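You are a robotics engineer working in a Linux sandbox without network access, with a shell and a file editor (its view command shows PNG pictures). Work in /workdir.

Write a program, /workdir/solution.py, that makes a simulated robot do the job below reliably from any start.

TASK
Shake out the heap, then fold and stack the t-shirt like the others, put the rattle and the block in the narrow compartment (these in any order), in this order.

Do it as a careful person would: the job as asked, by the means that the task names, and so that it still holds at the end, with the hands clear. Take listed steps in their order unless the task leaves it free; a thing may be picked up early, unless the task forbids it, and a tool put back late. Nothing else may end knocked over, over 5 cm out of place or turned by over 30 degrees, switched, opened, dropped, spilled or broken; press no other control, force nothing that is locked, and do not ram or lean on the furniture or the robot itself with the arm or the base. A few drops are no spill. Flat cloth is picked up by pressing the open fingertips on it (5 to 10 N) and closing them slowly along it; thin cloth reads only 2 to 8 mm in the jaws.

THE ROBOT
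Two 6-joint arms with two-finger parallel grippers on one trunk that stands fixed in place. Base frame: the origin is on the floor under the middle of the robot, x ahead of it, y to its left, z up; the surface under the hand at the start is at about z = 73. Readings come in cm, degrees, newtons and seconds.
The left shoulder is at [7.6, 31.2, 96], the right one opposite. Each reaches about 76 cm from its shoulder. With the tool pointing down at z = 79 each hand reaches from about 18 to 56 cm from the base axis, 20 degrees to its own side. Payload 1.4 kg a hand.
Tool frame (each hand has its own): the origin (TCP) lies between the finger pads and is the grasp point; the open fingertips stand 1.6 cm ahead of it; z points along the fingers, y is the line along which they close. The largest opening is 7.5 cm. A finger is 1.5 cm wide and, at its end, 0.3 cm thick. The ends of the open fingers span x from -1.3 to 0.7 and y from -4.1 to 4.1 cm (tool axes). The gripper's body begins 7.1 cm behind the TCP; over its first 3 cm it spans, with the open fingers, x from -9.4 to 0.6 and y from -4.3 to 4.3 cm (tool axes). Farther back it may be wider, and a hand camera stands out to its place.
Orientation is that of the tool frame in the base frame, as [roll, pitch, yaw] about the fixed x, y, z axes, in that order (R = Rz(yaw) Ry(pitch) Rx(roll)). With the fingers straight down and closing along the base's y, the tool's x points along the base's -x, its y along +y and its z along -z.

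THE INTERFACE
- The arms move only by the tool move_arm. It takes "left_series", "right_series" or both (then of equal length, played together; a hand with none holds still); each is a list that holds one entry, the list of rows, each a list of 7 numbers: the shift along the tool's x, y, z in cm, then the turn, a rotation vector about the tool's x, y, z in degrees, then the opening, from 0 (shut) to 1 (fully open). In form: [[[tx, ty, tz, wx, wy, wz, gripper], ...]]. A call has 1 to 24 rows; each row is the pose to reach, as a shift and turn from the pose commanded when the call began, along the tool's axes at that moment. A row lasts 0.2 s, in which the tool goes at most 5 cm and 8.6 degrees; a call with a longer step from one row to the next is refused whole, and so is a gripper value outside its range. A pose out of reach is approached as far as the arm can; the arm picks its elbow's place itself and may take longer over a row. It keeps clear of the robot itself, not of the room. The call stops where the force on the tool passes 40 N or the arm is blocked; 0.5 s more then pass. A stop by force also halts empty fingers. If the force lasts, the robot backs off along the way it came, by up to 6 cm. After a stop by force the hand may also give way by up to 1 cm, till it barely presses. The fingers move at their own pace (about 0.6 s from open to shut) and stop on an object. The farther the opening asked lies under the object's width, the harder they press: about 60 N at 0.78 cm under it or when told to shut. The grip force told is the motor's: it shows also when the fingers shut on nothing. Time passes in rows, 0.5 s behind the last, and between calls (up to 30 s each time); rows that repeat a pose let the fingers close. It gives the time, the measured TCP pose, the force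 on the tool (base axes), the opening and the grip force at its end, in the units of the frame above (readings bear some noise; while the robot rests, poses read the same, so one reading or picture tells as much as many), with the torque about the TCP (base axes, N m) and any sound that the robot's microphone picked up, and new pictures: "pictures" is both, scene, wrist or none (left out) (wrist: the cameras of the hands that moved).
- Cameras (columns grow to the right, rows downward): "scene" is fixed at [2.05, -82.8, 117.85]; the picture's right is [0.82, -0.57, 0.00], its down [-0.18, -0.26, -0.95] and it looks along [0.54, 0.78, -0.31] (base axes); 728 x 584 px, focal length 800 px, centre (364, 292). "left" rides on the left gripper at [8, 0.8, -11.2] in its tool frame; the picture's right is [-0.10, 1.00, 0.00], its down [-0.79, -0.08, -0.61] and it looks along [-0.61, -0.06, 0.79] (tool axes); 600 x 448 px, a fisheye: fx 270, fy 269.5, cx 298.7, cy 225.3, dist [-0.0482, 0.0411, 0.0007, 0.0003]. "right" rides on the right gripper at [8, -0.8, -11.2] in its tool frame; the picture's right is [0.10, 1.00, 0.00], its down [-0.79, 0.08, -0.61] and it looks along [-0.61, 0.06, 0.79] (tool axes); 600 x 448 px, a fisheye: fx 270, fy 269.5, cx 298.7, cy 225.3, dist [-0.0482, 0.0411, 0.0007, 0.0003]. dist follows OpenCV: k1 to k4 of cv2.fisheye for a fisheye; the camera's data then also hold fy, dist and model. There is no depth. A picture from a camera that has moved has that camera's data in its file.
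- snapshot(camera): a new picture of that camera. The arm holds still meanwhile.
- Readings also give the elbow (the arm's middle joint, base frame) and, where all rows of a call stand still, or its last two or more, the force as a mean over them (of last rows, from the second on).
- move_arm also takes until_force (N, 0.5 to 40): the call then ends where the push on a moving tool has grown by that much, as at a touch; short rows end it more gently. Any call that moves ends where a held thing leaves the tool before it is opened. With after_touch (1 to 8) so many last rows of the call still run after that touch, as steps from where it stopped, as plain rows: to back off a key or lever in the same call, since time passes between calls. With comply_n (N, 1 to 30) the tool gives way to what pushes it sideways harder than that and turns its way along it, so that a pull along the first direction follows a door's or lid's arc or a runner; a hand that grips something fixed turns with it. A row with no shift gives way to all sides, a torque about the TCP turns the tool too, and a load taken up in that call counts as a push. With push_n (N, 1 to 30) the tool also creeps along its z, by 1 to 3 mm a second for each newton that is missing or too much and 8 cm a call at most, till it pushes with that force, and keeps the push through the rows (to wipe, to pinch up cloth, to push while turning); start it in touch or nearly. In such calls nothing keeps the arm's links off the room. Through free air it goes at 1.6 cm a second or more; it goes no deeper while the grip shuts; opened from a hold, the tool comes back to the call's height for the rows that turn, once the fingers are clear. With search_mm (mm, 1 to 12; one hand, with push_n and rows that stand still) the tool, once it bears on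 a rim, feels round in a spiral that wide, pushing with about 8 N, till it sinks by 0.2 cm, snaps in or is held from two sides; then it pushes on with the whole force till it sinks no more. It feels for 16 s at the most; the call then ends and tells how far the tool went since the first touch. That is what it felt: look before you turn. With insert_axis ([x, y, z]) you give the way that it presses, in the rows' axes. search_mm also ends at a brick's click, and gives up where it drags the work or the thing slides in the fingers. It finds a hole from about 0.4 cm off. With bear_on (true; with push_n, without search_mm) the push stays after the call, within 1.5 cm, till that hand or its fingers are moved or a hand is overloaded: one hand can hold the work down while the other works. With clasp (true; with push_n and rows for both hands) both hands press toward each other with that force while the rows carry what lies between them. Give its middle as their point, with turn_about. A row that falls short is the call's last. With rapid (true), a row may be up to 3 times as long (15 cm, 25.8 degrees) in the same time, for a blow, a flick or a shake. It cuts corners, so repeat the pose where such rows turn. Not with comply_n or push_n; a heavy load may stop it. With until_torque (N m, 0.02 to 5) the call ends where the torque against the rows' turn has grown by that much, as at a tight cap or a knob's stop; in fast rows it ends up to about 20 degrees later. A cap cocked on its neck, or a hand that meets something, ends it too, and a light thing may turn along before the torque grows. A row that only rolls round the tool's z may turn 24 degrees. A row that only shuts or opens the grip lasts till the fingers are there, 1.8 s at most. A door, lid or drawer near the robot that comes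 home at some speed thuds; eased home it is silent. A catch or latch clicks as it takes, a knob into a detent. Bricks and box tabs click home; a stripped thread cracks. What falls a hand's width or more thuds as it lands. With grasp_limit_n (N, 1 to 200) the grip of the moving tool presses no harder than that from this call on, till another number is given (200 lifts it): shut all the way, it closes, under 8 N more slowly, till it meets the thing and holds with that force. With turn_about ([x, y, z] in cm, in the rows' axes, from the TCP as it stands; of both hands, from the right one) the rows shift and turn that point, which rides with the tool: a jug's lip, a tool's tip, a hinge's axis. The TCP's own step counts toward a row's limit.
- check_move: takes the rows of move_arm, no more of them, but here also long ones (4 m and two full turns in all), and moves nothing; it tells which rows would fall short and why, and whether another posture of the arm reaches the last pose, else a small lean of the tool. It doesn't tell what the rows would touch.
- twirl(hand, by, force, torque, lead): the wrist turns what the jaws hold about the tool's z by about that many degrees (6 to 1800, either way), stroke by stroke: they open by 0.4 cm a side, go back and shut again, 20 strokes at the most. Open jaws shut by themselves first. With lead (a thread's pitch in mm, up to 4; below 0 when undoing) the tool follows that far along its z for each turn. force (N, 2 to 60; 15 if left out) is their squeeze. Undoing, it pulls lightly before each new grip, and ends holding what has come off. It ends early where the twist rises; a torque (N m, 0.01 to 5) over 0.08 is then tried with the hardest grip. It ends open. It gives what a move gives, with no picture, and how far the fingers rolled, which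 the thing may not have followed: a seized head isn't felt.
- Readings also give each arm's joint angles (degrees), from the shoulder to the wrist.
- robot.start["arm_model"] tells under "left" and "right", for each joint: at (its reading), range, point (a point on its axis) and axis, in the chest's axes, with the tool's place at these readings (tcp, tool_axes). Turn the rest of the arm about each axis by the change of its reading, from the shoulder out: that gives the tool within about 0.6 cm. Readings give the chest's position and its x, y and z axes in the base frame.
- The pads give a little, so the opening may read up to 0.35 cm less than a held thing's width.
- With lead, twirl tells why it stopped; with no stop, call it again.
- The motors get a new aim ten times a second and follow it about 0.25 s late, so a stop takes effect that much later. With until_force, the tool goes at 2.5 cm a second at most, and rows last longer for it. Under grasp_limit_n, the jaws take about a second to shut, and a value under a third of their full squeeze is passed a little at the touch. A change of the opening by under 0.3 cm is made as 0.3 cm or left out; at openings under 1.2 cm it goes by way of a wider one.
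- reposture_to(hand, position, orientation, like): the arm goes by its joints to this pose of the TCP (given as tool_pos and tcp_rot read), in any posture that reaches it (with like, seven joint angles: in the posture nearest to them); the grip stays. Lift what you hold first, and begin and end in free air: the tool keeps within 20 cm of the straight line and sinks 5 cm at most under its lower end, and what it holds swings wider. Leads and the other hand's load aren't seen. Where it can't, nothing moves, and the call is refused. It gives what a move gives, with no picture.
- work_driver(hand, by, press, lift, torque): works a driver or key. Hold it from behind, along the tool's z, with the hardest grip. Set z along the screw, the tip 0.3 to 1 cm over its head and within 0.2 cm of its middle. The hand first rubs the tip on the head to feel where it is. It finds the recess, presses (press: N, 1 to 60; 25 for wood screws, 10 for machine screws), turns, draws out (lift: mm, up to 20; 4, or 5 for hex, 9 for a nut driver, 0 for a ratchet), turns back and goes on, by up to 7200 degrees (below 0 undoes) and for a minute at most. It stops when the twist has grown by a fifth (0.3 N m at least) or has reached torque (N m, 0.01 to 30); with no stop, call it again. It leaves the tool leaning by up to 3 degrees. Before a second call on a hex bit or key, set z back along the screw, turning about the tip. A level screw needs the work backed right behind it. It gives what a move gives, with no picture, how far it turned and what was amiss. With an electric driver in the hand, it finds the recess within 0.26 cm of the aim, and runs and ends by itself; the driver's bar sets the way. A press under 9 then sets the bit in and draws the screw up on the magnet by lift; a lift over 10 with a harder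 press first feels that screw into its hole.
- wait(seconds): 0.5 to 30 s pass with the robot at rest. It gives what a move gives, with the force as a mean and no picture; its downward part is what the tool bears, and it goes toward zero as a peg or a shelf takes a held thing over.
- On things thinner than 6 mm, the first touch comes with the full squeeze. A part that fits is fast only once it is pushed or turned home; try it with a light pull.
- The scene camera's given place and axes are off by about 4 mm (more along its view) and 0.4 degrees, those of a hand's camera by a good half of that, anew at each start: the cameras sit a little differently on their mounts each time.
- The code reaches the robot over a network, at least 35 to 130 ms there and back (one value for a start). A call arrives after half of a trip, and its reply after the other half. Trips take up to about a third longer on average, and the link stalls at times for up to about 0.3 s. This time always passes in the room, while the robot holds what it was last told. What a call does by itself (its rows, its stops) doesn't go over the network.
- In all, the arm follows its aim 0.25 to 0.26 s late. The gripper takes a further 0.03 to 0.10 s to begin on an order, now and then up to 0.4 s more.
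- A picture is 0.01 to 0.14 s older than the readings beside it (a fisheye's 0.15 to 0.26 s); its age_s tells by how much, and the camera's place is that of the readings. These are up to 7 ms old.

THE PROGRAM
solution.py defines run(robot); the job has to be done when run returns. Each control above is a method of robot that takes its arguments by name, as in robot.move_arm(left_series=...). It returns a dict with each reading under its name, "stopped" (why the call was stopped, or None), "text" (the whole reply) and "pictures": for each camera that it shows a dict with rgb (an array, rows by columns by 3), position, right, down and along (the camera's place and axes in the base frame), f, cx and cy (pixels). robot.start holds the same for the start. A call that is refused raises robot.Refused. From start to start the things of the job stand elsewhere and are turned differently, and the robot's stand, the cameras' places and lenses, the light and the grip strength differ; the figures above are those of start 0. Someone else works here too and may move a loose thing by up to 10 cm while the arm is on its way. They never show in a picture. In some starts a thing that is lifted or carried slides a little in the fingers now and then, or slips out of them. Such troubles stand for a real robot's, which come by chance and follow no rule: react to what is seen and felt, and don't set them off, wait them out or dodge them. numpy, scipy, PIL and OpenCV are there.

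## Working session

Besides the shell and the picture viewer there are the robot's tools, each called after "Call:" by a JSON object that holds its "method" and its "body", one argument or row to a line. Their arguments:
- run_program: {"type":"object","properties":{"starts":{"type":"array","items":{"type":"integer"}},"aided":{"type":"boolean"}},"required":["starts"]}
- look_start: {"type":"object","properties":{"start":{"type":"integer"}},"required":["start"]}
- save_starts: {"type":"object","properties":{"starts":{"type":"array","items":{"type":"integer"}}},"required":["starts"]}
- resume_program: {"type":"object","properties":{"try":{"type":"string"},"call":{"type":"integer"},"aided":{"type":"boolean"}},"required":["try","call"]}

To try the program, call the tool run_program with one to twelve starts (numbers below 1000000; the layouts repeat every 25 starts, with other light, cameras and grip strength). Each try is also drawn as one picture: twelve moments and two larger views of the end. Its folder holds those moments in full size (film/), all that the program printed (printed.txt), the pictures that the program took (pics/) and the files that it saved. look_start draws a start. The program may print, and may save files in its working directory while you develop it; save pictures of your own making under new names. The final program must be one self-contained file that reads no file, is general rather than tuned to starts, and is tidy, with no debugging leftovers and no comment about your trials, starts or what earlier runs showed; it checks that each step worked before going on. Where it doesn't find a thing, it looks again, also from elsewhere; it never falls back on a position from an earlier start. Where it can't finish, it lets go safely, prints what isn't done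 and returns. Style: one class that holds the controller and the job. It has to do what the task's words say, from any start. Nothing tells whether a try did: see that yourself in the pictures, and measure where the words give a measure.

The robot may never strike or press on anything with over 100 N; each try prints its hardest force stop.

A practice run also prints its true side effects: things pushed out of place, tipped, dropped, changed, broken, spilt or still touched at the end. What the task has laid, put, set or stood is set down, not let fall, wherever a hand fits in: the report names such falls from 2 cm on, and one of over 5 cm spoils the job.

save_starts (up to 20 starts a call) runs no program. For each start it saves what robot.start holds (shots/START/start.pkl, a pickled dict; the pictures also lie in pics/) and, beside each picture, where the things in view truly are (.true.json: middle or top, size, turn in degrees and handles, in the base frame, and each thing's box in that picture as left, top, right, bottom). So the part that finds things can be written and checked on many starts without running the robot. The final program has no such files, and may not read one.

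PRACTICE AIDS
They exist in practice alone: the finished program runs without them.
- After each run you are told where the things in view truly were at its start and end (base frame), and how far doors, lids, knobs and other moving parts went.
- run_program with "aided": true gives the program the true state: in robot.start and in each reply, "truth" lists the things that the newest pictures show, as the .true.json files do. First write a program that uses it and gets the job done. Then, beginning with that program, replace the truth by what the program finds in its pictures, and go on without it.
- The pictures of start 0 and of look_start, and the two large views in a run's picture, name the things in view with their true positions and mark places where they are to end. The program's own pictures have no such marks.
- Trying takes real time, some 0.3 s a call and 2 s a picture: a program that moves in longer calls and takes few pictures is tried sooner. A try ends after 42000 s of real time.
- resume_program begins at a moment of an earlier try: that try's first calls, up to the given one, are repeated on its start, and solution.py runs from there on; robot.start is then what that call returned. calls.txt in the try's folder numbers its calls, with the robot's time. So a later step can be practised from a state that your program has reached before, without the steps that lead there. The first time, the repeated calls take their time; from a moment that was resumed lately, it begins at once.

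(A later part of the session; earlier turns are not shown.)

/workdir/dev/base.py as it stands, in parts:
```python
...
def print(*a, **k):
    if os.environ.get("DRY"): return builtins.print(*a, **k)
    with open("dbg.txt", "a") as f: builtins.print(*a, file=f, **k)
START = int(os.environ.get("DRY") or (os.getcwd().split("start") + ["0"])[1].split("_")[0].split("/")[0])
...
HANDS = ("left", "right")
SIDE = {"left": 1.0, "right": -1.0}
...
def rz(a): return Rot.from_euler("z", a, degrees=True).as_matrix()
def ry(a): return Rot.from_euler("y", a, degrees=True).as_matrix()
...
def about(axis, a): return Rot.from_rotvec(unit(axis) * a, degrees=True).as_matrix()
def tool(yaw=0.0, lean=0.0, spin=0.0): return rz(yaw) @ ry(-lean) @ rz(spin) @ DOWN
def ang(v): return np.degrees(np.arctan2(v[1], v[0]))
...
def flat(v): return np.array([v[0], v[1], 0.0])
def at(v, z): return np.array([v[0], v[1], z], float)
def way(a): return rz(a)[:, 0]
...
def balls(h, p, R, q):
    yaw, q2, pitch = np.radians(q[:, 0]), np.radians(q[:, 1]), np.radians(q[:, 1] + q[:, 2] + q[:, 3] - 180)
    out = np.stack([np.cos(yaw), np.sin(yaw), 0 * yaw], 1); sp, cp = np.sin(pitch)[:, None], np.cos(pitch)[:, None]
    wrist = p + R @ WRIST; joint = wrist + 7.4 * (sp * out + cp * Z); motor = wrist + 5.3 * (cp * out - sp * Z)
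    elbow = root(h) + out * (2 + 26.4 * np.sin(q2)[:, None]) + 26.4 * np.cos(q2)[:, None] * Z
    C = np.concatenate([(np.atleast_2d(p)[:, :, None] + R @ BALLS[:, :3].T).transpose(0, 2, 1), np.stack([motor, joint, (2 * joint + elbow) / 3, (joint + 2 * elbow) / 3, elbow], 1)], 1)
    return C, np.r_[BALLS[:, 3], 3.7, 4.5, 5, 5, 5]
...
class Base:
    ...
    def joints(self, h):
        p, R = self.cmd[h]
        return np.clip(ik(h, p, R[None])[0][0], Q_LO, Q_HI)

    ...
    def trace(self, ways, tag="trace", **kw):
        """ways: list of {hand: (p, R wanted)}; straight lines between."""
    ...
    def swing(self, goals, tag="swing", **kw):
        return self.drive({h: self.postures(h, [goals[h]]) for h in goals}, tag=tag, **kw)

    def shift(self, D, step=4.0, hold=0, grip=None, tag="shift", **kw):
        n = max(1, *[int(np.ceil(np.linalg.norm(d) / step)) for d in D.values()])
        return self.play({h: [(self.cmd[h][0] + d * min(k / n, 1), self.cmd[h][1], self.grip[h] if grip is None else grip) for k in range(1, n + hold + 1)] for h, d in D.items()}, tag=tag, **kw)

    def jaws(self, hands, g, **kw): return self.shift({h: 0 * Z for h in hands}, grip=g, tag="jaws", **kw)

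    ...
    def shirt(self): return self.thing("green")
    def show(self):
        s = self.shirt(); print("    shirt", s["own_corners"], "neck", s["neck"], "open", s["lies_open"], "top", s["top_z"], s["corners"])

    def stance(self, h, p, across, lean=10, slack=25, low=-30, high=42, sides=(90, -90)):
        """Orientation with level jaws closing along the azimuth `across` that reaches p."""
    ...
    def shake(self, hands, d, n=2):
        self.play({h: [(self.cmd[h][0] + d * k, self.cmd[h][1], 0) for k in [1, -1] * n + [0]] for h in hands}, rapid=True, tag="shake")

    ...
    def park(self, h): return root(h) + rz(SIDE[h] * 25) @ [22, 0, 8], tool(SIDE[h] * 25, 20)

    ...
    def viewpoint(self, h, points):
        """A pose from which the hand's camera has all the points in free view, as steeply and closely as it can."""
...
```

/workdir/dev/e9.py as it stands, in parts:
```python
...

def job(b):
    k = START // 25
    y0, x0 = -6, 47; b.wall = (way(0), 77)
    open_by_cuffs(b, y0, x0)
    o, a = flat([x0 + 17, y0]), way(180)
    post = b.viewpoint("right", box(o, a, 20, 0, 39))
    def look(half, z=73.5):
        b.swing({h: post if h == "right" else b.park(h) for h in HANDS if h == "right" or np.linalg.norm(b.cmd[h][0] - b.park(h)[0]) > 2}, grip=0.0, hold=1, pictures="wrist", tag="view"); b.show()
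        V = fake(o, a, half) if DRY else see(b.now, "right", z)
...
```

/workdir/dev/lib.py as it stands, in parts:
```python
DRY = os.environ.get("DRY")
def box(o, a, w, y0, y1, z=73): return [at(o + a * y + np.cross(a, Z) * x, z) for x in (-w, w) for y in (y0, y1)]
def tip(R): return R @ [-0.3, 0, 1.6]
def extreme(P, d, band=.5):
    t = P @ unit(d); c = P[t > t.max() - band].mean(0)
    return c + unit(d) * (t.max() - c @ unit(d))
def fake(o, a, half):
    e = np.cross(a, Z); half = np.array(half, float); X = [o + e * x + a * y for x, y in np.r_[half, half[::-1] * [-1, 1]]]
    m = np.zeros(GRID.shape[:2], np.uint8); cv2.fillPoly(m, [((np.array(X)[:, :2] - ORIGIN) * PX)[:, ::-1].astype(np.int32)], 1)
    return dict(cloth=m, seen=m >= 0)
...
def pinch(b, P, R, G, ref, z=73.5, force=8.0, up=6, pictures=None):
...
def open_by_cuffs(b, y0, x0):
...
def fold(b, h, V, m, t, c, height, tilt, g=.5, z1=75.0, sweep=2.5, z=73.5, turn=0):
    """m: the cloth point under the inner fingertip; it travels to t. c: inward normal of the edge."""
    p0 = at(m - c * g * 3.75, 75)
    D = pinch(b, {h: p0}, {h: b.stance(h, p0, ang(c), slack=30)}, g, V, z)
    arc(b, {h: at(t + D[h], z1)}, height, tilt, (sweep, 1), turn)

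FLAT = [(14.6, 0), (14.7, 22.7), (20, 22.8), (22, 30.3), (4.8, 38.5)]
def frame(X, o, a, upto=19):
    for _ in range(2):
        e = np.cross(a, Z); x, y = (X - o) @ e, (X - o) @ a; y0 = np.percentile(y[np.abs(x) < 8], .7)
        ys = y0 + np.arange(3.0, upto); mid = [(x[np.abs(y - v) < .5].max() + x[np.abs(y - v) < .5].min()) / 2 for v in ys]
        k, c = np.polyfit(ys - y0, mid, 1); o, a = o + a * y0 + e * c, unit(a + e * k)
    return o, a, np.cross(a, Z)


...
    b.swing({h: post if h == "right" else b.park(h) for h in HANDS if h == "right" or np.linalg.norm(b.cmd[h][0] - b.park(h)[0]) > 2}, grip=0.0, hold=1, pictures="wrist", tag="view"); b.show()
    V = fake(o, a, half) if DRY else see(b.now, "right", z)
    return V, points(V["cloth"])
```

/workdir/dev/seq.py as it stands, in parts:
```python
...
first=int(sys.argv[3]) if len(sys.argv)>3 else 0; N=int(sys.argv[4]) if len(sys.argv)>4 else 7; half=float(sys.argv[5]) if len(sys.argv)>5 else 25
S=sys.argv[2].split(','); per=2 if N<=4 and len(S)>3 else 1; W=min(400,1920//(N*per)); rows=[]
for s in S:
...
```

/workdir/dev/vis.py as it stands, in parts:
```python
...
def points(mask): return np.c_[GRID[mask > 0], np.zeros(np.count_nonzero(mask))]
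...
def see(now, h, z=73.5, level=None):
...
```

View /tmp/v.png

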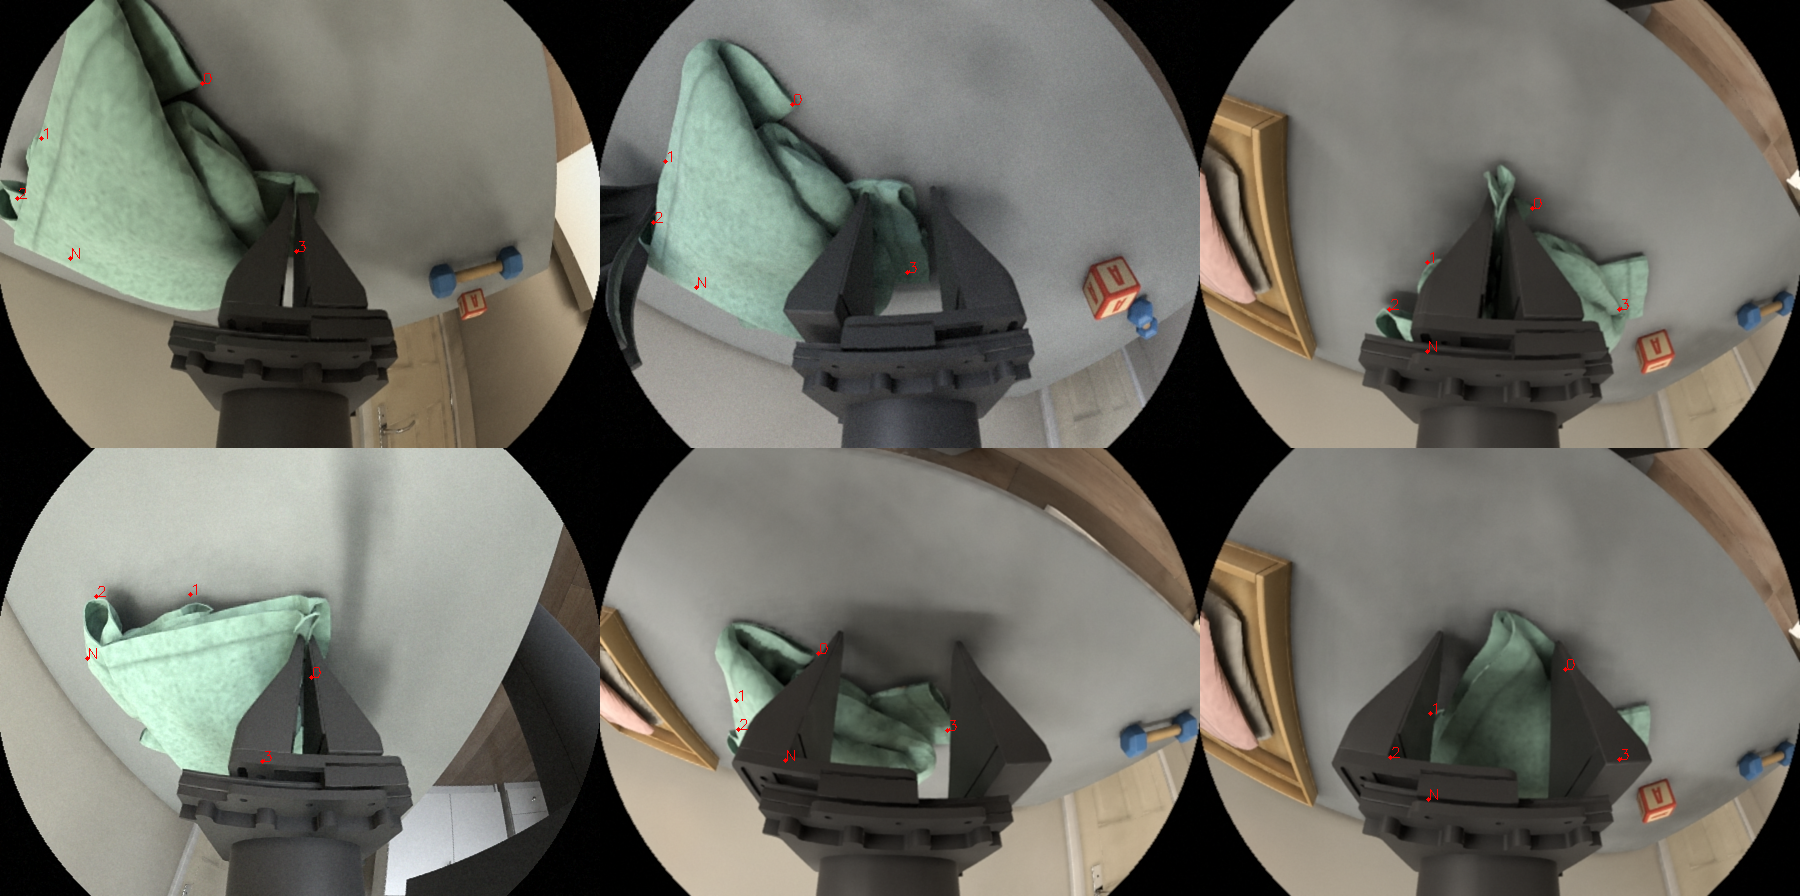

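```bash
cd /workdir/dev; cat dry.py; python - <<'E'
s=open('e9.py').read()
head=s[:s.index('def job(b):')]
open('lib.py','w').write(head+'''
def clear(b):
    B = [balls(h, b.cmd[h][0], b.cmd[h][1][None], b.joints(h)[None]) for h in HANDS]
    return (np.linalg.norm(B[0][0][0][:, None] - B[1][0][0][None], axis=2) - B[0][1][:, None] - B[1][1][None]).min()
def look(b, post, o, a, half, z=73.5):
    b.swing({h: post if h == "right" else b.park(h) for h in HANDS if h == "right" or np.linalg.norm(b.cmd[h][0] - b.park(h)[0]) > 2}, grip=0.0, hold=1, pictures="wrist", tag="view"); b.show()
    V = fake(o, a, half) if DRY else see(b.now, "right", z)
    return V, points(V["cloth"])
''')
E
cat > e10.py <<'E'

def side_lay(b, YL, YR, w, dz, xf=57, yh=-21):
    def P(x, z, t, lean, w=w, dz=dz):
        d = dz * np.array([np.cos(np.radians(t)), 0, np.sin(np.radians(t))])
        R = dict(left=ry(-lean) @ tool(*YL), right=ry(-lean) @ tool(*YR))
        return dict(left=(np.array([x, yh + w, 73 + z]) + d - tip(R["left"]), R["left"]), right=(np.array([x, yh, 73 + z]) - tip(R["right"]), R["right"]))
    up = {h: (b.cmd[h][0] + 12 * Z + way(90) * SIDE[h] * 4, b.cmd[h][1]) for h in HANDS}
    b.trace([up, P(38, 28, 90, 25, w - 3, dz / 2), P(40, 38, 90, 50, w + 1.5)]); print("    clear", clear(b))
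    b.shake(HANDS, way(0) * 4)
    b.trace([P(32, 38, 90, 45)], hold=3, pictures="scene"); b.show()
    b.trace([P(xf - 31, 36, 90, 40), P(xf - 27, 29, 80, 30), P(xf - 14, 17, 65, 25), P(xf - 2, 8, 50, 30), P(xf + 3, 4, 35, 40)], step=3.5, pictures="scene"); b.show()
    b.trace([P(xf + 4.7 * np.cos(np.radians(t)), 1 + 4.7 * np.sin(np.radians(t)), t, 40) for t in (70, 100, 130, 155, 176)], step=2.8)
    b.jaws(HANDS, .35)
    b.trace([{h: (b.cmd[h][0] - way(0) * x + z * Z, b.cmd[h][1]) for h in HANDS} for x, z in ((2, 1), (4, 4), (4, 9))], step=3)

def job(b):
    k = START // 25; b.wall = (way(0), 77)
    wide = b.viewpoint("right", box(flat([46, -25]), way(90), 20, 0, 40))
    if k < 4:
        s = b.shirt(); c = flat(s["centre"]); a = ang(np.array(s["neck"]) - c) + 23
        s3 = c + rz(a) @ [-7.2, 6.8, 75]; s0 = c + rz(a) @ ([-9.2, -2.5, 75] if k < 3 else [-9.2, -4.5, 75])
        b.pinch(dict(left=s3, right=s0), dict(left=tool(a - 125, 30), right=tool(a + 72, 40)), dict(left=.45, right=.5 if k < 3 else .75), force=5, up=7, pictures="wrist"); print("    clear", clear(b))
        side_lay(b, (-90, 10), (90, 35), *((25, 7), (27, 4), (23.5, 7), (25, 7))[k])
        look(b, wide, c, way(90), FLAT); return
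    y0, x0 = -6, 40 if k < 8 else 47 if k > 9 else 44
    open_by_cuffs(b, y0, x0)
    o, a = flat([x0 + 17, y0]), way(180)
    post = b.viewpoint("right", box(o, a, 20, 0, 35))
    V, X = look(b, post, o, a, [(14.5, 0), (14.5, 14), (22, 17), (22, 24)])
    o, a, e = frame(X, o, a, 10); x, y = (X - o) @ e, (X - o) @ a
    top = lambda v, d: o + e * v + a * (y[np.abs(x - v) < .4].min() + d)
    if k < 8:
        C = extreme(X[y < 8], e - a * .45)
        P = dict(left=top(19.5, .7), right=C + a * 2 - e * .7 if k < 7 else C + a * .7 - e * 2)
        R = dict(left=b.stance("left", at(P["left"], 75), ang(a) + 15, 20, sides=(90,), slack=30), right=b.stance("right", at(P["right"], 75), ang(e) if k < 7 else ang(a), 20, sides=(-90,), slack=40))
        pinch(b, P, R, .55, V); print("    clear", clear(b))
        b.trace([dict(left=(b.cmd["left"][0] + 8 * Z, b.cmd["left"][1]), right=(b.cmd["right"][0] + [-3, -8, 8], b.cmd["right"][1]))])
        side_lay(b, (-10, 0), (-60, 0) if k < 7 else (60, 30), *((26, 7.5), (28, 4), (24, 7.5), (26, 7.5))[k - 4])
        look(b, wide, o, way(90), FLAT); return
    if k < 10:
        R = dict(left=tool(-62, 42), right=tool(62, 42)); T = lambda h, v, z: (at(o + a * v, 73.2 + z) - tip(R[h]), R[h])
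        b.swing(dict(left=T("left", 2.5, 6), right=T("right", 7.5, 6)), grip=0.0); print("    clear", clear(b))
        for z in (1.5, .3): b.trace([dict(left=T("left", 2.5, z), right=T("right", 7.5, z + .6))], step=1.5)
        b.trace([dict(left=T("left", 2.5, -1.6), right=T("right", 7.5, (.3, .7)[k - 8]))], step=.6, pictures="wrist")
        for v in (17, 29, 40): b.trace([dict(right=T("right", v, (.3, .7)[k - 8]))], step=2.5, pictures="wrist")
        b.shift({h: 8 * Z for h in HANDS})
    elif k == 10:
        P = {h: top(SIDE[h] * 16.7, -.3) for h in HANDS}
        R = {h: b.stance(h, at(P[h], 75), ang(a) + SIDE[h] * 15, 20, sides=(SIDE[h] * 90,), slack=30) for h in HANDS}
        D = pinch(b, P, R, .55, V)
        G = lambda v, z, t: {h: (at(o + e * SIDE[h] * 16.5 + a * v + D[h], z), about(np.cross(Z, a), t) @ R[h]) for h in HANDS}
        b.trace([G(17, 81, 10), G(24, 84, 25), G(33, 84, 45)], step=3, pictures="scene")
        b.shake(HANDS, Z * 5, 2); b.trace([G(35.5, 75, 45)], step=3, pictures="scene"); b.jaws(HANDS, .35); b.trace([G(38, 77, 45), G(39, 85, 45)])
    else: fold(b, "right", V, o + a * 12 - e * 6.5, o + a * 38 - e * 5, a, 11, 45, g=.3, z1=74.3)
    look(b, post, o, a, FLAT)
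E
cat base.py vis.py lib.py e10.py > ../solution.py; for s in 22 122 197 222 272 297; do echo == $s; python dry.py $s | grep -E "IK|Error|clear|line"; done
```

```text
"""Kinematic stand-in for the robot: checks rows and reach only."""
import sys, pickle, json, runpy, copy, os
import numpy as np
os.environ['DRY']=os.environ.get('DRY',sys.argv[1])
from base import *
class Fake:
    class Refused(Exception): pass
    def __init__(s, st):
        s.start = st; s.cur = dict(st); s.cur.pop("arm_model", 0); s.t = 0
        s.p = {h: (np.array(st[h + "_tool_pos"]), Rot.from_euler("xyz", st[h + "_tcp_rot"], degrees=True).as_matrix()) for h in HANDS}
    def move_arm(s, **kw):
        k = 3 if kw.get("rapid") else 1
        for h in HANDS:
            if h + "_series" in kw:
                rows = np.array(kw[h + "_series"][0]); p0, R0 = s.p[h]; assert len(rows) <= 24
                for r in rows:
                    p, R = p0 + R0 @ r[:3], R0 @ Rot.from_rotvec(r[3:6], degrees=True).as_matrix()
                    assert np.linalg.norm(p - s.p[h][0]) <= 5 * k and np.degrees(Rot.from_matrix(R @ s.p[h][1].T).magnitude()) <= 8.6 * k, "step"
                    s.p[h] = (p, R)
                s.cur[h + "_tool_pos"] = list(p); s.cur[h + "_tcp_rot"] = list(Rot.from_matrix(R).as_euler("xyz", degrees=True))
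                s.cur[h + "_grip_width"] = max(.4, 7.5 * r[6])
        s.t += .2 * len(rows) + .6; s.cur["clock"] = round(s.t, 1)
        return dict(s.cur)
    def snapshot(s, **k): return dict(s.cur)
    wait = snapshot
if len(sys.argv) > 2:
    import glob
    L = pickle.load(open(glob.glob(f"/workdir/runs/{sys.argv[1]}*")[0] + "/log.pkl", "rb")); st = dict(L[int(sys.argv[2])]["r"])
else:
    st = pickle.load(open(f"/workdir/shots/{int(sys.argv[1])%25}/start.pkl", "rb"))
    st["truth"] = sum((json.load(open(f"/workdir/shots/{int(sys.argv[1])%25}/pics/000_{c}.true.json"))["things"] for c in ("scene", "left", "right")), [])
    if not any("folded" in t["name"] for t in st["truth"]): st["truth"].append(dict(name="folded", centre=[43, -48, 76], yaw=-90))
os.chdir("/tmp")
runpy.run_path("/workdir/solution.py")["run"](Fake(st))
== 22
    clear 3.4906157344041713
    clear 16.142309169830305
== 122
    clear -0.675381987233652
    clear 17.425573130547903
== 197
    clear 6.762192224065294
    clear 19.353414946336894
== 222
    clear -2.003855055657876
== 272
== 297
```

```bash
cd /workdir/dev; sed -i 's/ang(a) + 15, 20, sides=(90,), slack=30), right=b.stance("right", at(P\["right"\], 75), ang(e) if k < 7 else ang(a), 20/ang(a) + 15, 40, sides=(90,), slack=30), right=b.stance("right", at(P["right"], 75), ang(e) + 25 if k < 7 else ang(a), 30/; s/tool(-62, 42), right=tool(62, 42)/tool(-85, 44), right=tool(85, 44)/; s/(-10, 0), (-60, 0) if/(-10, 15), (-35, 0) if/' e10.py; cat base.py vis.py lib.py e10.py > ../solution.py; for s in 122 222; do echo == $s; python dry.py $s | grep -E "IK|Error|clear|line"; done
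```

```text
== 122
    clear 6.075940251040749
    clear 19.766299414627973
== 222
    clear -0.6646957053101841
```

```bash
cd /workdir/dev; sed -i 's/(at(o + a \* v, 73.2 + z) - tip(R\[h\]), R\[h\])/(at(o + a * v + e * SIDE[h] * 1.8, 73.2 + z) - tip(R[h]), R[h])/; s/tool(-85, 44), right=tool(85, 44)/tool(-80, 42), right=tool(80, 42)/' e10.py; cat base.py vis.py lib.py e10.py > ../solution.py; for s in 222; do echo == $s; python dry.py $s | grep -E "IK|Error|clear|line"; done
```

```text
== 222
    clear 1.0494782663176616
```

```bash
cd /workdir/dev; sed -i 's/SIDE\[h\] \* 1.8, 73.2/SIDE[h] * 2.8, 73.2/' e10.py; cat base.py vis.py lib.py e10.py > ../solution.py; for s in 222; do echo == $s; python dry.py $s | grep -E "IK|Error|clear|line"; done
```

```text
== 222
    clear 3.030791650731625
```

Call:
{"method": "run_program", "body": {
  "starts": [22,47,72,97,122,147,172,197,222,247,272,297],
  "aided": true
}}

```text
start 22: the program ran to its end; ended at 30 s after 12 calls; force stops 0; side effects: none; picture: runs/014_start22/film.png
truly, at the start (base frame, cm): green baby t-shirt middle [47.1, -4.9, 75.3], its own corners (two of the hem, then the upper outer ends) [[38.0, -4.9, 73.2], [43.6, -12.1, 74.5], [50.6, -14.7, 74.1], [45.9, 5.8, 73.1]], the middle of its top edge [56.8, -10.5, 74.5], 24% lying open; rattle middle [40.8, 39.3, 74.6], turned -101.0 degrees; narrow compartment top [65.1, -43.4, 73.6], turned -87.0 degrees; block middle [38.9, 22.0, 74.9], turned -47.0 degrees; folded baby t-shirt middle [47.4, -44.8, 76.6], turned -86.0 degrees; folded baby t-shirt middle [48.0, -44.1, 74.6], turned -88.0 degrees
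truly, at the end (base frame, cm): green baby t-shirt middle [47.0, -5.5, 74.2], its own corners (two of the hem, then the upper outer ends) [[54.5, -20.5, 74.2], [41.4, -18.0, 73.4], [28.7, -3.9, 73.7], [45.7, 8.1, 73.2]], the middle of its top edge [47.6, 5.0, 73.2], 52% lying open; rattle middle [40.8, 39.3, 74.6], turned -101.0 degrees; narrow compartment top [65.1, -43.4, 73.6], turned -87.0 degrees; block middle [38.9, 22.0, 74.9], turned -47.0 degrees

start 47: the program ran to its end; ended at 29 s after 12 calls; force stops 0; side effects: none; picture: runs/014_start47/film.png
truly, at the start (base frame, cm): green baby t-shirt middle [47.1, -4.9, 75.3], its own corners (two of the hem, then the upper outer ends) [[38.0, -4.8, 73.2], [43.6, -12.1, 74.5], [50.6, -14.7, 74.1], [45.9, 5.8, 73.1]], the middle of its top edge [56.9, -10.5, 74.5], 24% lying open; rattle middle [40.7, 39.3, 74.6], turned -101.0 degrees; narrow compartment top [65.1, -43.3, 73.6], turned -87.0 degrees; block middle [38.9, 22.0, 74.9], turned -47.0 degrees
truly, at the end (base frame, cm): green baby t-shirt middle [46.5, -4.9, 74.2], its own corners (two of the hem, then the upper outer ends) [[54.3, -19.9, 74.4], [40.5, -18.8, 73.7], [31.0, -5.6, 73.1], [49.7, 10.4, 73.2]], the middle of its top edge [43.1, 5.7, 73.2], 55% lying open; rattle middle [40.7, 39.3, 74.6], turned -101.0 degrees; narrow compartment top [65.1, -43.3, 73.6], turned -87.0 degrees; block middle [38.9, 22.0, 74.9], turned -47.0 degrees

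start 72: the program ran to its end; ended at 30 s after 12 calls; force stops 0; side effects: none; picture: runs/014_start72/film.png
truly, at the start (base frame, cm): green baby t-shirt middle [47.1, -4.9, 75.3], its own corners (two of the hem, then the upper outer ends) [[38.0, -4.8, 73.2], [43.6, -12.1, 74.5], [50.6, -14.7, 74.1], [45.9, 5.8, 73.1]], the middle of its top edge [56.9, -10.5, 74.5], 24% lying open; rattle middle [40.7, 39.3, 74.6], turned -101.0 degrees; narrow compartment top [65.1, -43.3, 73.6], turned -87.0 degrees; block middle [38.9, 22.0, 74.9], turned -47.0 degrees
truly, at the end (base frame, cm): green baby t-shirt middle [43.9, 1.2, 74.8], its own corners (two of the hem, then the upper outer ends) [[45.5, 10.2, 73.2], [30.6, -6.4, 73.2], [27.3, 1.9, 74.6], [44.9, 4.5, 75.3]], the middle of its top edge [47.0, 6.5, 73.2], 31% lying open; rattle middle [40.7, 39.3, 74.6], turned -101.0 degrees; narrow compartment top [65.1, -43.3, 73.6], turned -87.0 degrees; block middle [38.9, 22.0, 74.9], turned -47.0 degrees

start 97: the program ran to its end; ended at 30 s after 12 calls; force stops 0; side effects: none; picture: runs/014_start97/film.png
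truly, at the start (base frame, cm): green baby t-shirt middle [47.1, -4.9, 75.3], its own corners (two of the hem, then the upper outer ends) [[38.0, -4.9, 73.2], [43.6, -12.1, 74.5], [50.6, -14.7, 74.1], [45.9, 5.8, 73.1]], the middle of its top edge [56.8, -10.5, 74.5], 24% lying open; rattle middle [40.8, 39.3, 74.6], turned -101.0 degrees; narrow compartment top [65.1, -43.4, 73.6], turned -87.0 degrees; block middle [38.9, 22.0, 74.9], turned -47.0 degrees; folded baby t-shirt middle [47.4, -44.8, 76.6], turned -86.0 degrees; folded baby t-shirt middle [48.0, -44.1, 74.6], turned -88.0 degrees
truly, at the end (base frame, cm): green baby t-shirt middle [48.8, -7.6, 74.2], its own corners (two of the hem, then the upper outer ends) [[48.5, -21.2, 74.3], [45.6, -21.9, 73.2], [29.9, -8.2, 74.0], [47.8, 6.5, 74.0]], the middle of its top edge [47.5, 7.1, 73.1], 48% lying open; rattle middle [40.8, 39.3, 74.6], turned -101.0 degrees; narrow compartment top [65.1, -43.4, 73.6], turned -87.0 degrees; block middle [38.9, 22.0, 74.9], turned -47.0 degrees

start 122: the program ran to its end; ended at 52 s after 21 calls; force stops 0; side effects: none; picture: runs/014_start122/film.png
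truly, at the start (base frame, cm): green baby t-shirt middle [47.1, -4.9, 75.3], its own corners (two of the hem, then the upper outer ends) [[38.0, -4.8, 73.2], [43.6, -12.1, 74.5], [50.6, -14.7, 74.1], [45.9, 5.8, 73.1]], the middle of its top edge [56.9, -10.5, 74.5], 24% lying open; rattle middle [40.7, 39.3, 74.6], turned -101.0 degrees; narrow compartment top [65.1, -43.3, 73.6], turned -87.0 degrees; block middle [38.9, 22.0, 74.9], turned -47.0 degrees; folded baby t-shirt middle [47.4, -44.7, 76.6], turned -85.0 degrees; folded baby t-shirt middle [48.0, -44.1, 74.6], turned -88.0 degrees
truly, at the end (base frame, cm): green baby t-shirt middle [45.2, -5.1, 74.0], its own corners (two of the hem, then the upper outer ends) [[47.9, -24.2, 75.0], [33.9, -19.8, 73.2], [30.0, -1.0, 73.8], [42.6, 6.4, 75.2]], the middle of its top edge [53.0, -5.8, 73.5], 46% lying open; rattle middle [40.7, 39.3, 74.6], turned -101.0 degrees; narrow compartment top [65.1, -43.3, 73.6], turned -87.0 degrees; block middle [38.9, 22.0, 74.9], turned -47.0 degrees

start 147: the program ran to its end; ended at 50 s after 21 calls; force stops 0; side effects: none; picture: runs/014_start147/film.png
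truly, at the start (base frame, cm): green baby t-shirt middle [47.1, -4.9, 75.3], its own corners (two of the hem, then the upper outer ends) [[38.0, -4.8, 73.2], [43.6, -12.1, 74.5], [50.6, -14.7, 74.1], [45.9, 5.8, 73.1]], the middle of its top edge [56.9, -10.5, 74.5], 24% lying open; rattle middle [40.7, 39.3, 74.6], turned -101.0 degrees; narrow compartment top [65.1, -43.3, 73.6], turned -87.0 degrees; block middle [38.9, 22.0, 74.9], turned -47.0 degrees; folded baby t-shirt middle [47.4, -44.7, 76.6], turned -85.0 degrees; folded baby t-shirt middle [48.0, -44.1, 74.6], turned -88.0 degrees; wooden gift tray middle [52.3, -44.1, 74.3], turned -87.0 degrees
truly, at the end (base frame, cm): green baby t-shirt middle [44.4, -5.2, 74.0], its own corners (two of the hem, then the upper outer ends) [[49.1, -24.1, 76.1], [34.2, -23.5, 73.2], [25.8, 1.4, 74.3], [46.9, 7.4, 74.8]], the middle of its top edge [49.1, -2.9, 73.6], 53% lying open; rattle middle [40.7, 39.3, 74.6], turned -101.0 degrees; narrow compartment top [65.1, -43.3, 73.6], turned -87.0 degrees; block middle [38.9, 22.0, 74.9], turned -47.0 degrees

start 172: the program ran to its end; ended at 50 s after 21 calls; force stops 0; side effects: none; picture: runs/014_start172/film.png
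truly, at the start (base frame, cm): green baby t-shirt middle [47.1, -4.9, 75.3], its own corners (two of the hem, then the upper outer ends) [[38.0, -4.8, 73.2], [43.6, -12.1, 74.5], [50.6, -14.7, 74.1], [45.9, 5.8, 73.1]], the middle of its top edge [56.9, -10.5, 74.5], 24% lying open; rattle middle [40.7, 39.3, 74.6], turned -101.0 degrees; narrow compartment top [65.1, -43.3, 73.6], turned -87.0 degrees; block middle [38.9, 22.0, 74.9], turned -47.0 degrees
truly, at the end (base frame, cm): green baby t-shirt middle [45.4, -5.3, 73.9], its own corners (two of the hem, then the upper outer ends) [[49.8, -22.7, 74.6], [32.7, -20.6, 73.2], [26.6, -0.3, 73.8], [43.3, 2.5, 76.5]], the middle of its top edge [49.4, -7.0, 73.6], 53% lying open; rattle middle [40.7, 39.3, 74.6], turned -101.0 degrees; narrow compartment top [65.1, -43.3, 73.6], turned -87.0 degrees; block middle [38.9, 22.0, 74.9], turned -47.0 degrees

start 197: the program ran to its end; ended at 51 s after 21 calls; force stops 0; side effects: none; picture: runs/014_start197/film.png
truly, at the start (base frame, cm): green baby t-shirt middle [47.1, -4.9, 75.3], its own corners (two of the hem, then the upper outer ends) [[38.0, -4.9, 73.2], [43.6, -12.1, 74.5], [50.6, -14.7, 74.1], [45.9, 5.8, 73.1]], the middle of its top edge [56.8, -10.5, 74.5], 24% lying open; rattle middle [40.8, 39.3, 74.6], turned -101.0 degrees; narrow compartment top [65.1, -43.4, 73.6], turned -87.0 degrees; block middle [38.9, 22.0, 74.9], turned -47.0 degrees; folded baby t-shirt middle [47.4, -44.8, 76.6], turned -86.0 degrees; folded baby t-shirt middle [48.0, -44.1, 74.6], turned -88.0 degrees
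truly, at the end (base frame, cm): green baby t-shirt middle [43.8, -6.9, 73.9], its own corners (two of the hem, then the upper outer ends) [[49.6, -22.9, 77.2], [33.4, -24.0, 73.9], [26.9, -1.7, 74.2], [42.3, 5.6, 75.0]], the middle of its top edge [49.6, -6.2, 73.6], 49% lying open; rattle middle [40.8, 39.3, 74.6], turned -101.0 degrees; narrow compartment top [65.1, -43.4, 73.6], turned -87.0 degrees; block middle [38.9, 22.0, 74.9], turned -47.0 degrees

start 222: the program ran to its end; ended at 37 s after 18 calls; force stops 0; side effects: none; picture: runs/014_start222/film.png
truly, at the start (base frame, cm): green baby t-shirt middle [47.1, -4.9, 75.3], its own corners (two of the hem, then the upper outer ends) [[38.0, -4.9, 73.2], [43.6, -12.1, 74.5], [50.6, -14.7, 74.1], [45.9, 5.8, 73.1]], the middle of its top edge [56.8, -10.5, 74.5], 24% lying open; rattle middle [40.8, 39.3, 74.6], turned -101.0 degrees; narrow compartment top [65.1, -43.4, 73.6], turned -87.0 degrees; block middle [38.9, 22.0, 74.9], turned -47.0 degrees; folded baby t-shirt middle [47.4, -44.8, 76.6], turned -86.0 degrees; folded baby t-shirt middle [48.0, -44.1, 74.6], turned -88.0 degrees
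truly, at the end (base frame, cm): green baby t-shirt middle [42.8, -4.5, 73.5], its own corners (two of the hem, then the upper outer ends) [[61.5, 11.9, 73.2], [59.7, -16.5, 74.1], [32.1, -25.4, 73.6], [46.9, 6.1, 75.3]], the middle of its top edge [26.9, -6.3, 73.5], 76% lying open; rattle middle [40.8, 39.3, 74.6], turned -101.0 degrees; narrow compartment top [65.1, -43.4, 73.6], turned -87.0 degrees; block middle [38.9, 22.3, 74.9], turned -47.0 degrees
truly, parts that move: light switch rocker turns from -7 (shut) to 7 (open) degrees: -7 at the start, -7 to -7 on the way, -7 at the end

start 247: the program ran to its end; ended at 37 s after 18 calls; force stops 0; side effects: none; picture: runs/014_start247/film.png
truly, at the start (base frame, cm): green baby t-shirt middle [47.1, -4.9, 75.3], its own corners (two of the hem, then the upper outer ends) [[38.0, -4.9, 73.2], [43.6, -12.1, 74.5], [50.6, -14.7, 74.1], [45.9, 5.8, 73.1]], the middle of its top edge [56.8, -10.5, 74.5], 24% lying open; rattle middle [40.8, 39.3, 74.6], turned -101.0 degrees; narrow compartment top [65.1, -43.4, 73.6], turned -87.0 degrees; block middle [38.9, 22.0, 74.9], turned -47.0 degrees; folded baby t-shirt middle [47.4, -44.8, 76.6], turned -86.0 degrees; folded baby t-shirt middle [48.0, -44.1, 74.6], turned -88.0 degrees
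truly, at the end (base frame, cm): green baby t-shirt middle [43.2, -2.9, 73.4], its own corners (two of the hem, then the upper outer ends) [[61.6, 13.5, 73.2], [61.8, -15.4, 74.0], [33.0, -24.5, 73.4], [47.9, 7.6, 74.4]], the middle of its top edge [28.0, -5.9, 73.8], 80% lying open; rattle middle [40.8, 39.3, 74.6], turned -101.0 degrees; narrow compartment top [65.1, -43.4, 73.6], turned -87.0 degrees; block middle [38.9, 22.0, 74.9], turned -47.0 degrees
truly, parts that move: light switch rocker turns from -7 (shut) to 7 (open) degrees: -7 at the start, -7 to -7 on the way, -7 at the end

start 272: the program ran to its end; ended at 45 s after 18 calls; force stops 0; side effects: none; picture: runs/014_start272/film.png
truly, at the start (base frame, cm): green baby t-shirt middle [47.1, -4.9, 75.3], its own corners (two of the hem, then the upper outer ends) [[38.0, -4.9, 73.2], [43.6, -12.1, 74.5], [50.6, -14.7, 74.1], [45.9, 5.8, 73.1]], the middle of its top edge [56.8, -10.5, 74.5], 24% lying open; rattle middle [40.8, 39.3, 74.6], turned -101.0 degrees; narrow compartment top [65.1, -43.4, 73.6], turned -87.0 degrees; block middle [38.9, 22.0, 74.9], turned -47.0 degrees; folded baby t-shirt middle [47.4, -44.8, 76.6], turned -86.0 degrees; folded baby t-shirt middle [48.0, -44.1, 74.6], turned -88.0 degrees
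truly, at the end (base frame, cm): green baby t-shirt middle [40.4, -2.4, 73.6], its own corners (two of the hem, then the upper outer ends) [[58.5, 13.5, 73.2], [59.8, -15.9, 73.5], [29.9, -22.5, 74.0], [31.7, 16.9, 75.8]], the middle of its top edge [36.9, -4.4, 73.6], 79% lying open; rattle middle [40.8, 39.3, 74.6], turned -101.0 degrees; narrow compartment top [65.1, -43.4, 73.6], turned -87.0 degrees; block middle [38.9, 22.0, 74.9], turned -47.0 degrees
truly, parts that move: light switch rocker turns from -7 (shut) to 7 (open) degrees: -7 at the start, -7 to -7 on the way, -7 at the end

start 297: the program ran to its end; ended at 28 s after 12 calls; force stops 0; side effects: baby tee is still touched; picture: runs/014_start297/film.png
truly, at the start (base frame, cm): green baby t-shirt middle [47.1, -4.9, 75.3], its own corners (two of the hem, then the upper outer ends) [[38.0, -4.9, 73.2], [43.6, -12.1, 74.5], [50.6, -14.7, 74.1], [45.9, 5.8, 73.1]], the middle of its top edge [56.8, -10.5, 74.5], 24% lying open; rattle middle [40.8, 39.3, 74.6], turned -101.0 degrees; narrow compartment top [65.1, -43.4, 73.6], turned -87.0 degrees; block middle [38.9, 22.0, 74.9], turned -47.0 degrees
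truly, at the end (base frame, cm): green baby t-shirt middle [50.0, -3.7, 73.5], its own corners (two of the hem, then the upper outer ends) [[63.7, 13.0, 73.2], [66.3, -16.3, 73.7], [43.9, -27.2, 73.2], [48.6, 17.0, 74.0]], the middle of its top edge [54.6, -5.8, 73.6], 67% lying open; rattle middle [40.8, 39.3, 74.6], turned -101.0 degrees; narrow compartment top [65.1, -43.4, 73.6], turned -87.0 degrees; block middle [38.9, 22.0, 74.9], turned -47.0 degrees; wooden gift tray middle [52.3, -44.1, 74.3], turned -87.0 degrees; folded baby t-shirt middle [48.0, -44.1, 74.6], turned -88.0 degrees; folded baby t-shirt middle [47.4, -44.8, 76.6], turned -86.0 degrees
truly, parts that move: light switch rocker turns from -7 (shut) to 7 (open) degrees: -7 at the start, -7 to -7 on the way, -7 at the end
EXC  line 332, in pinch
    if min(b.now[h + "_grip_width"] for h in P) < .08: raise Exception("missed")
                                                       ^^^^^^^^^^^^^^^^^^^^^^^^^
Exception: missed
```

```bash
cd /workdir/dev; sed -i 's/per=2 if N<=4 and len(S)>3 else 1/per=max(1,min(len(S),4\/\/N if N==1 else 6\/\/N))/' seq.py; python seq.py 014 22,47,72,97,122,147,172,197,222,247,272 -1 1
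```

```text
(no output)
```

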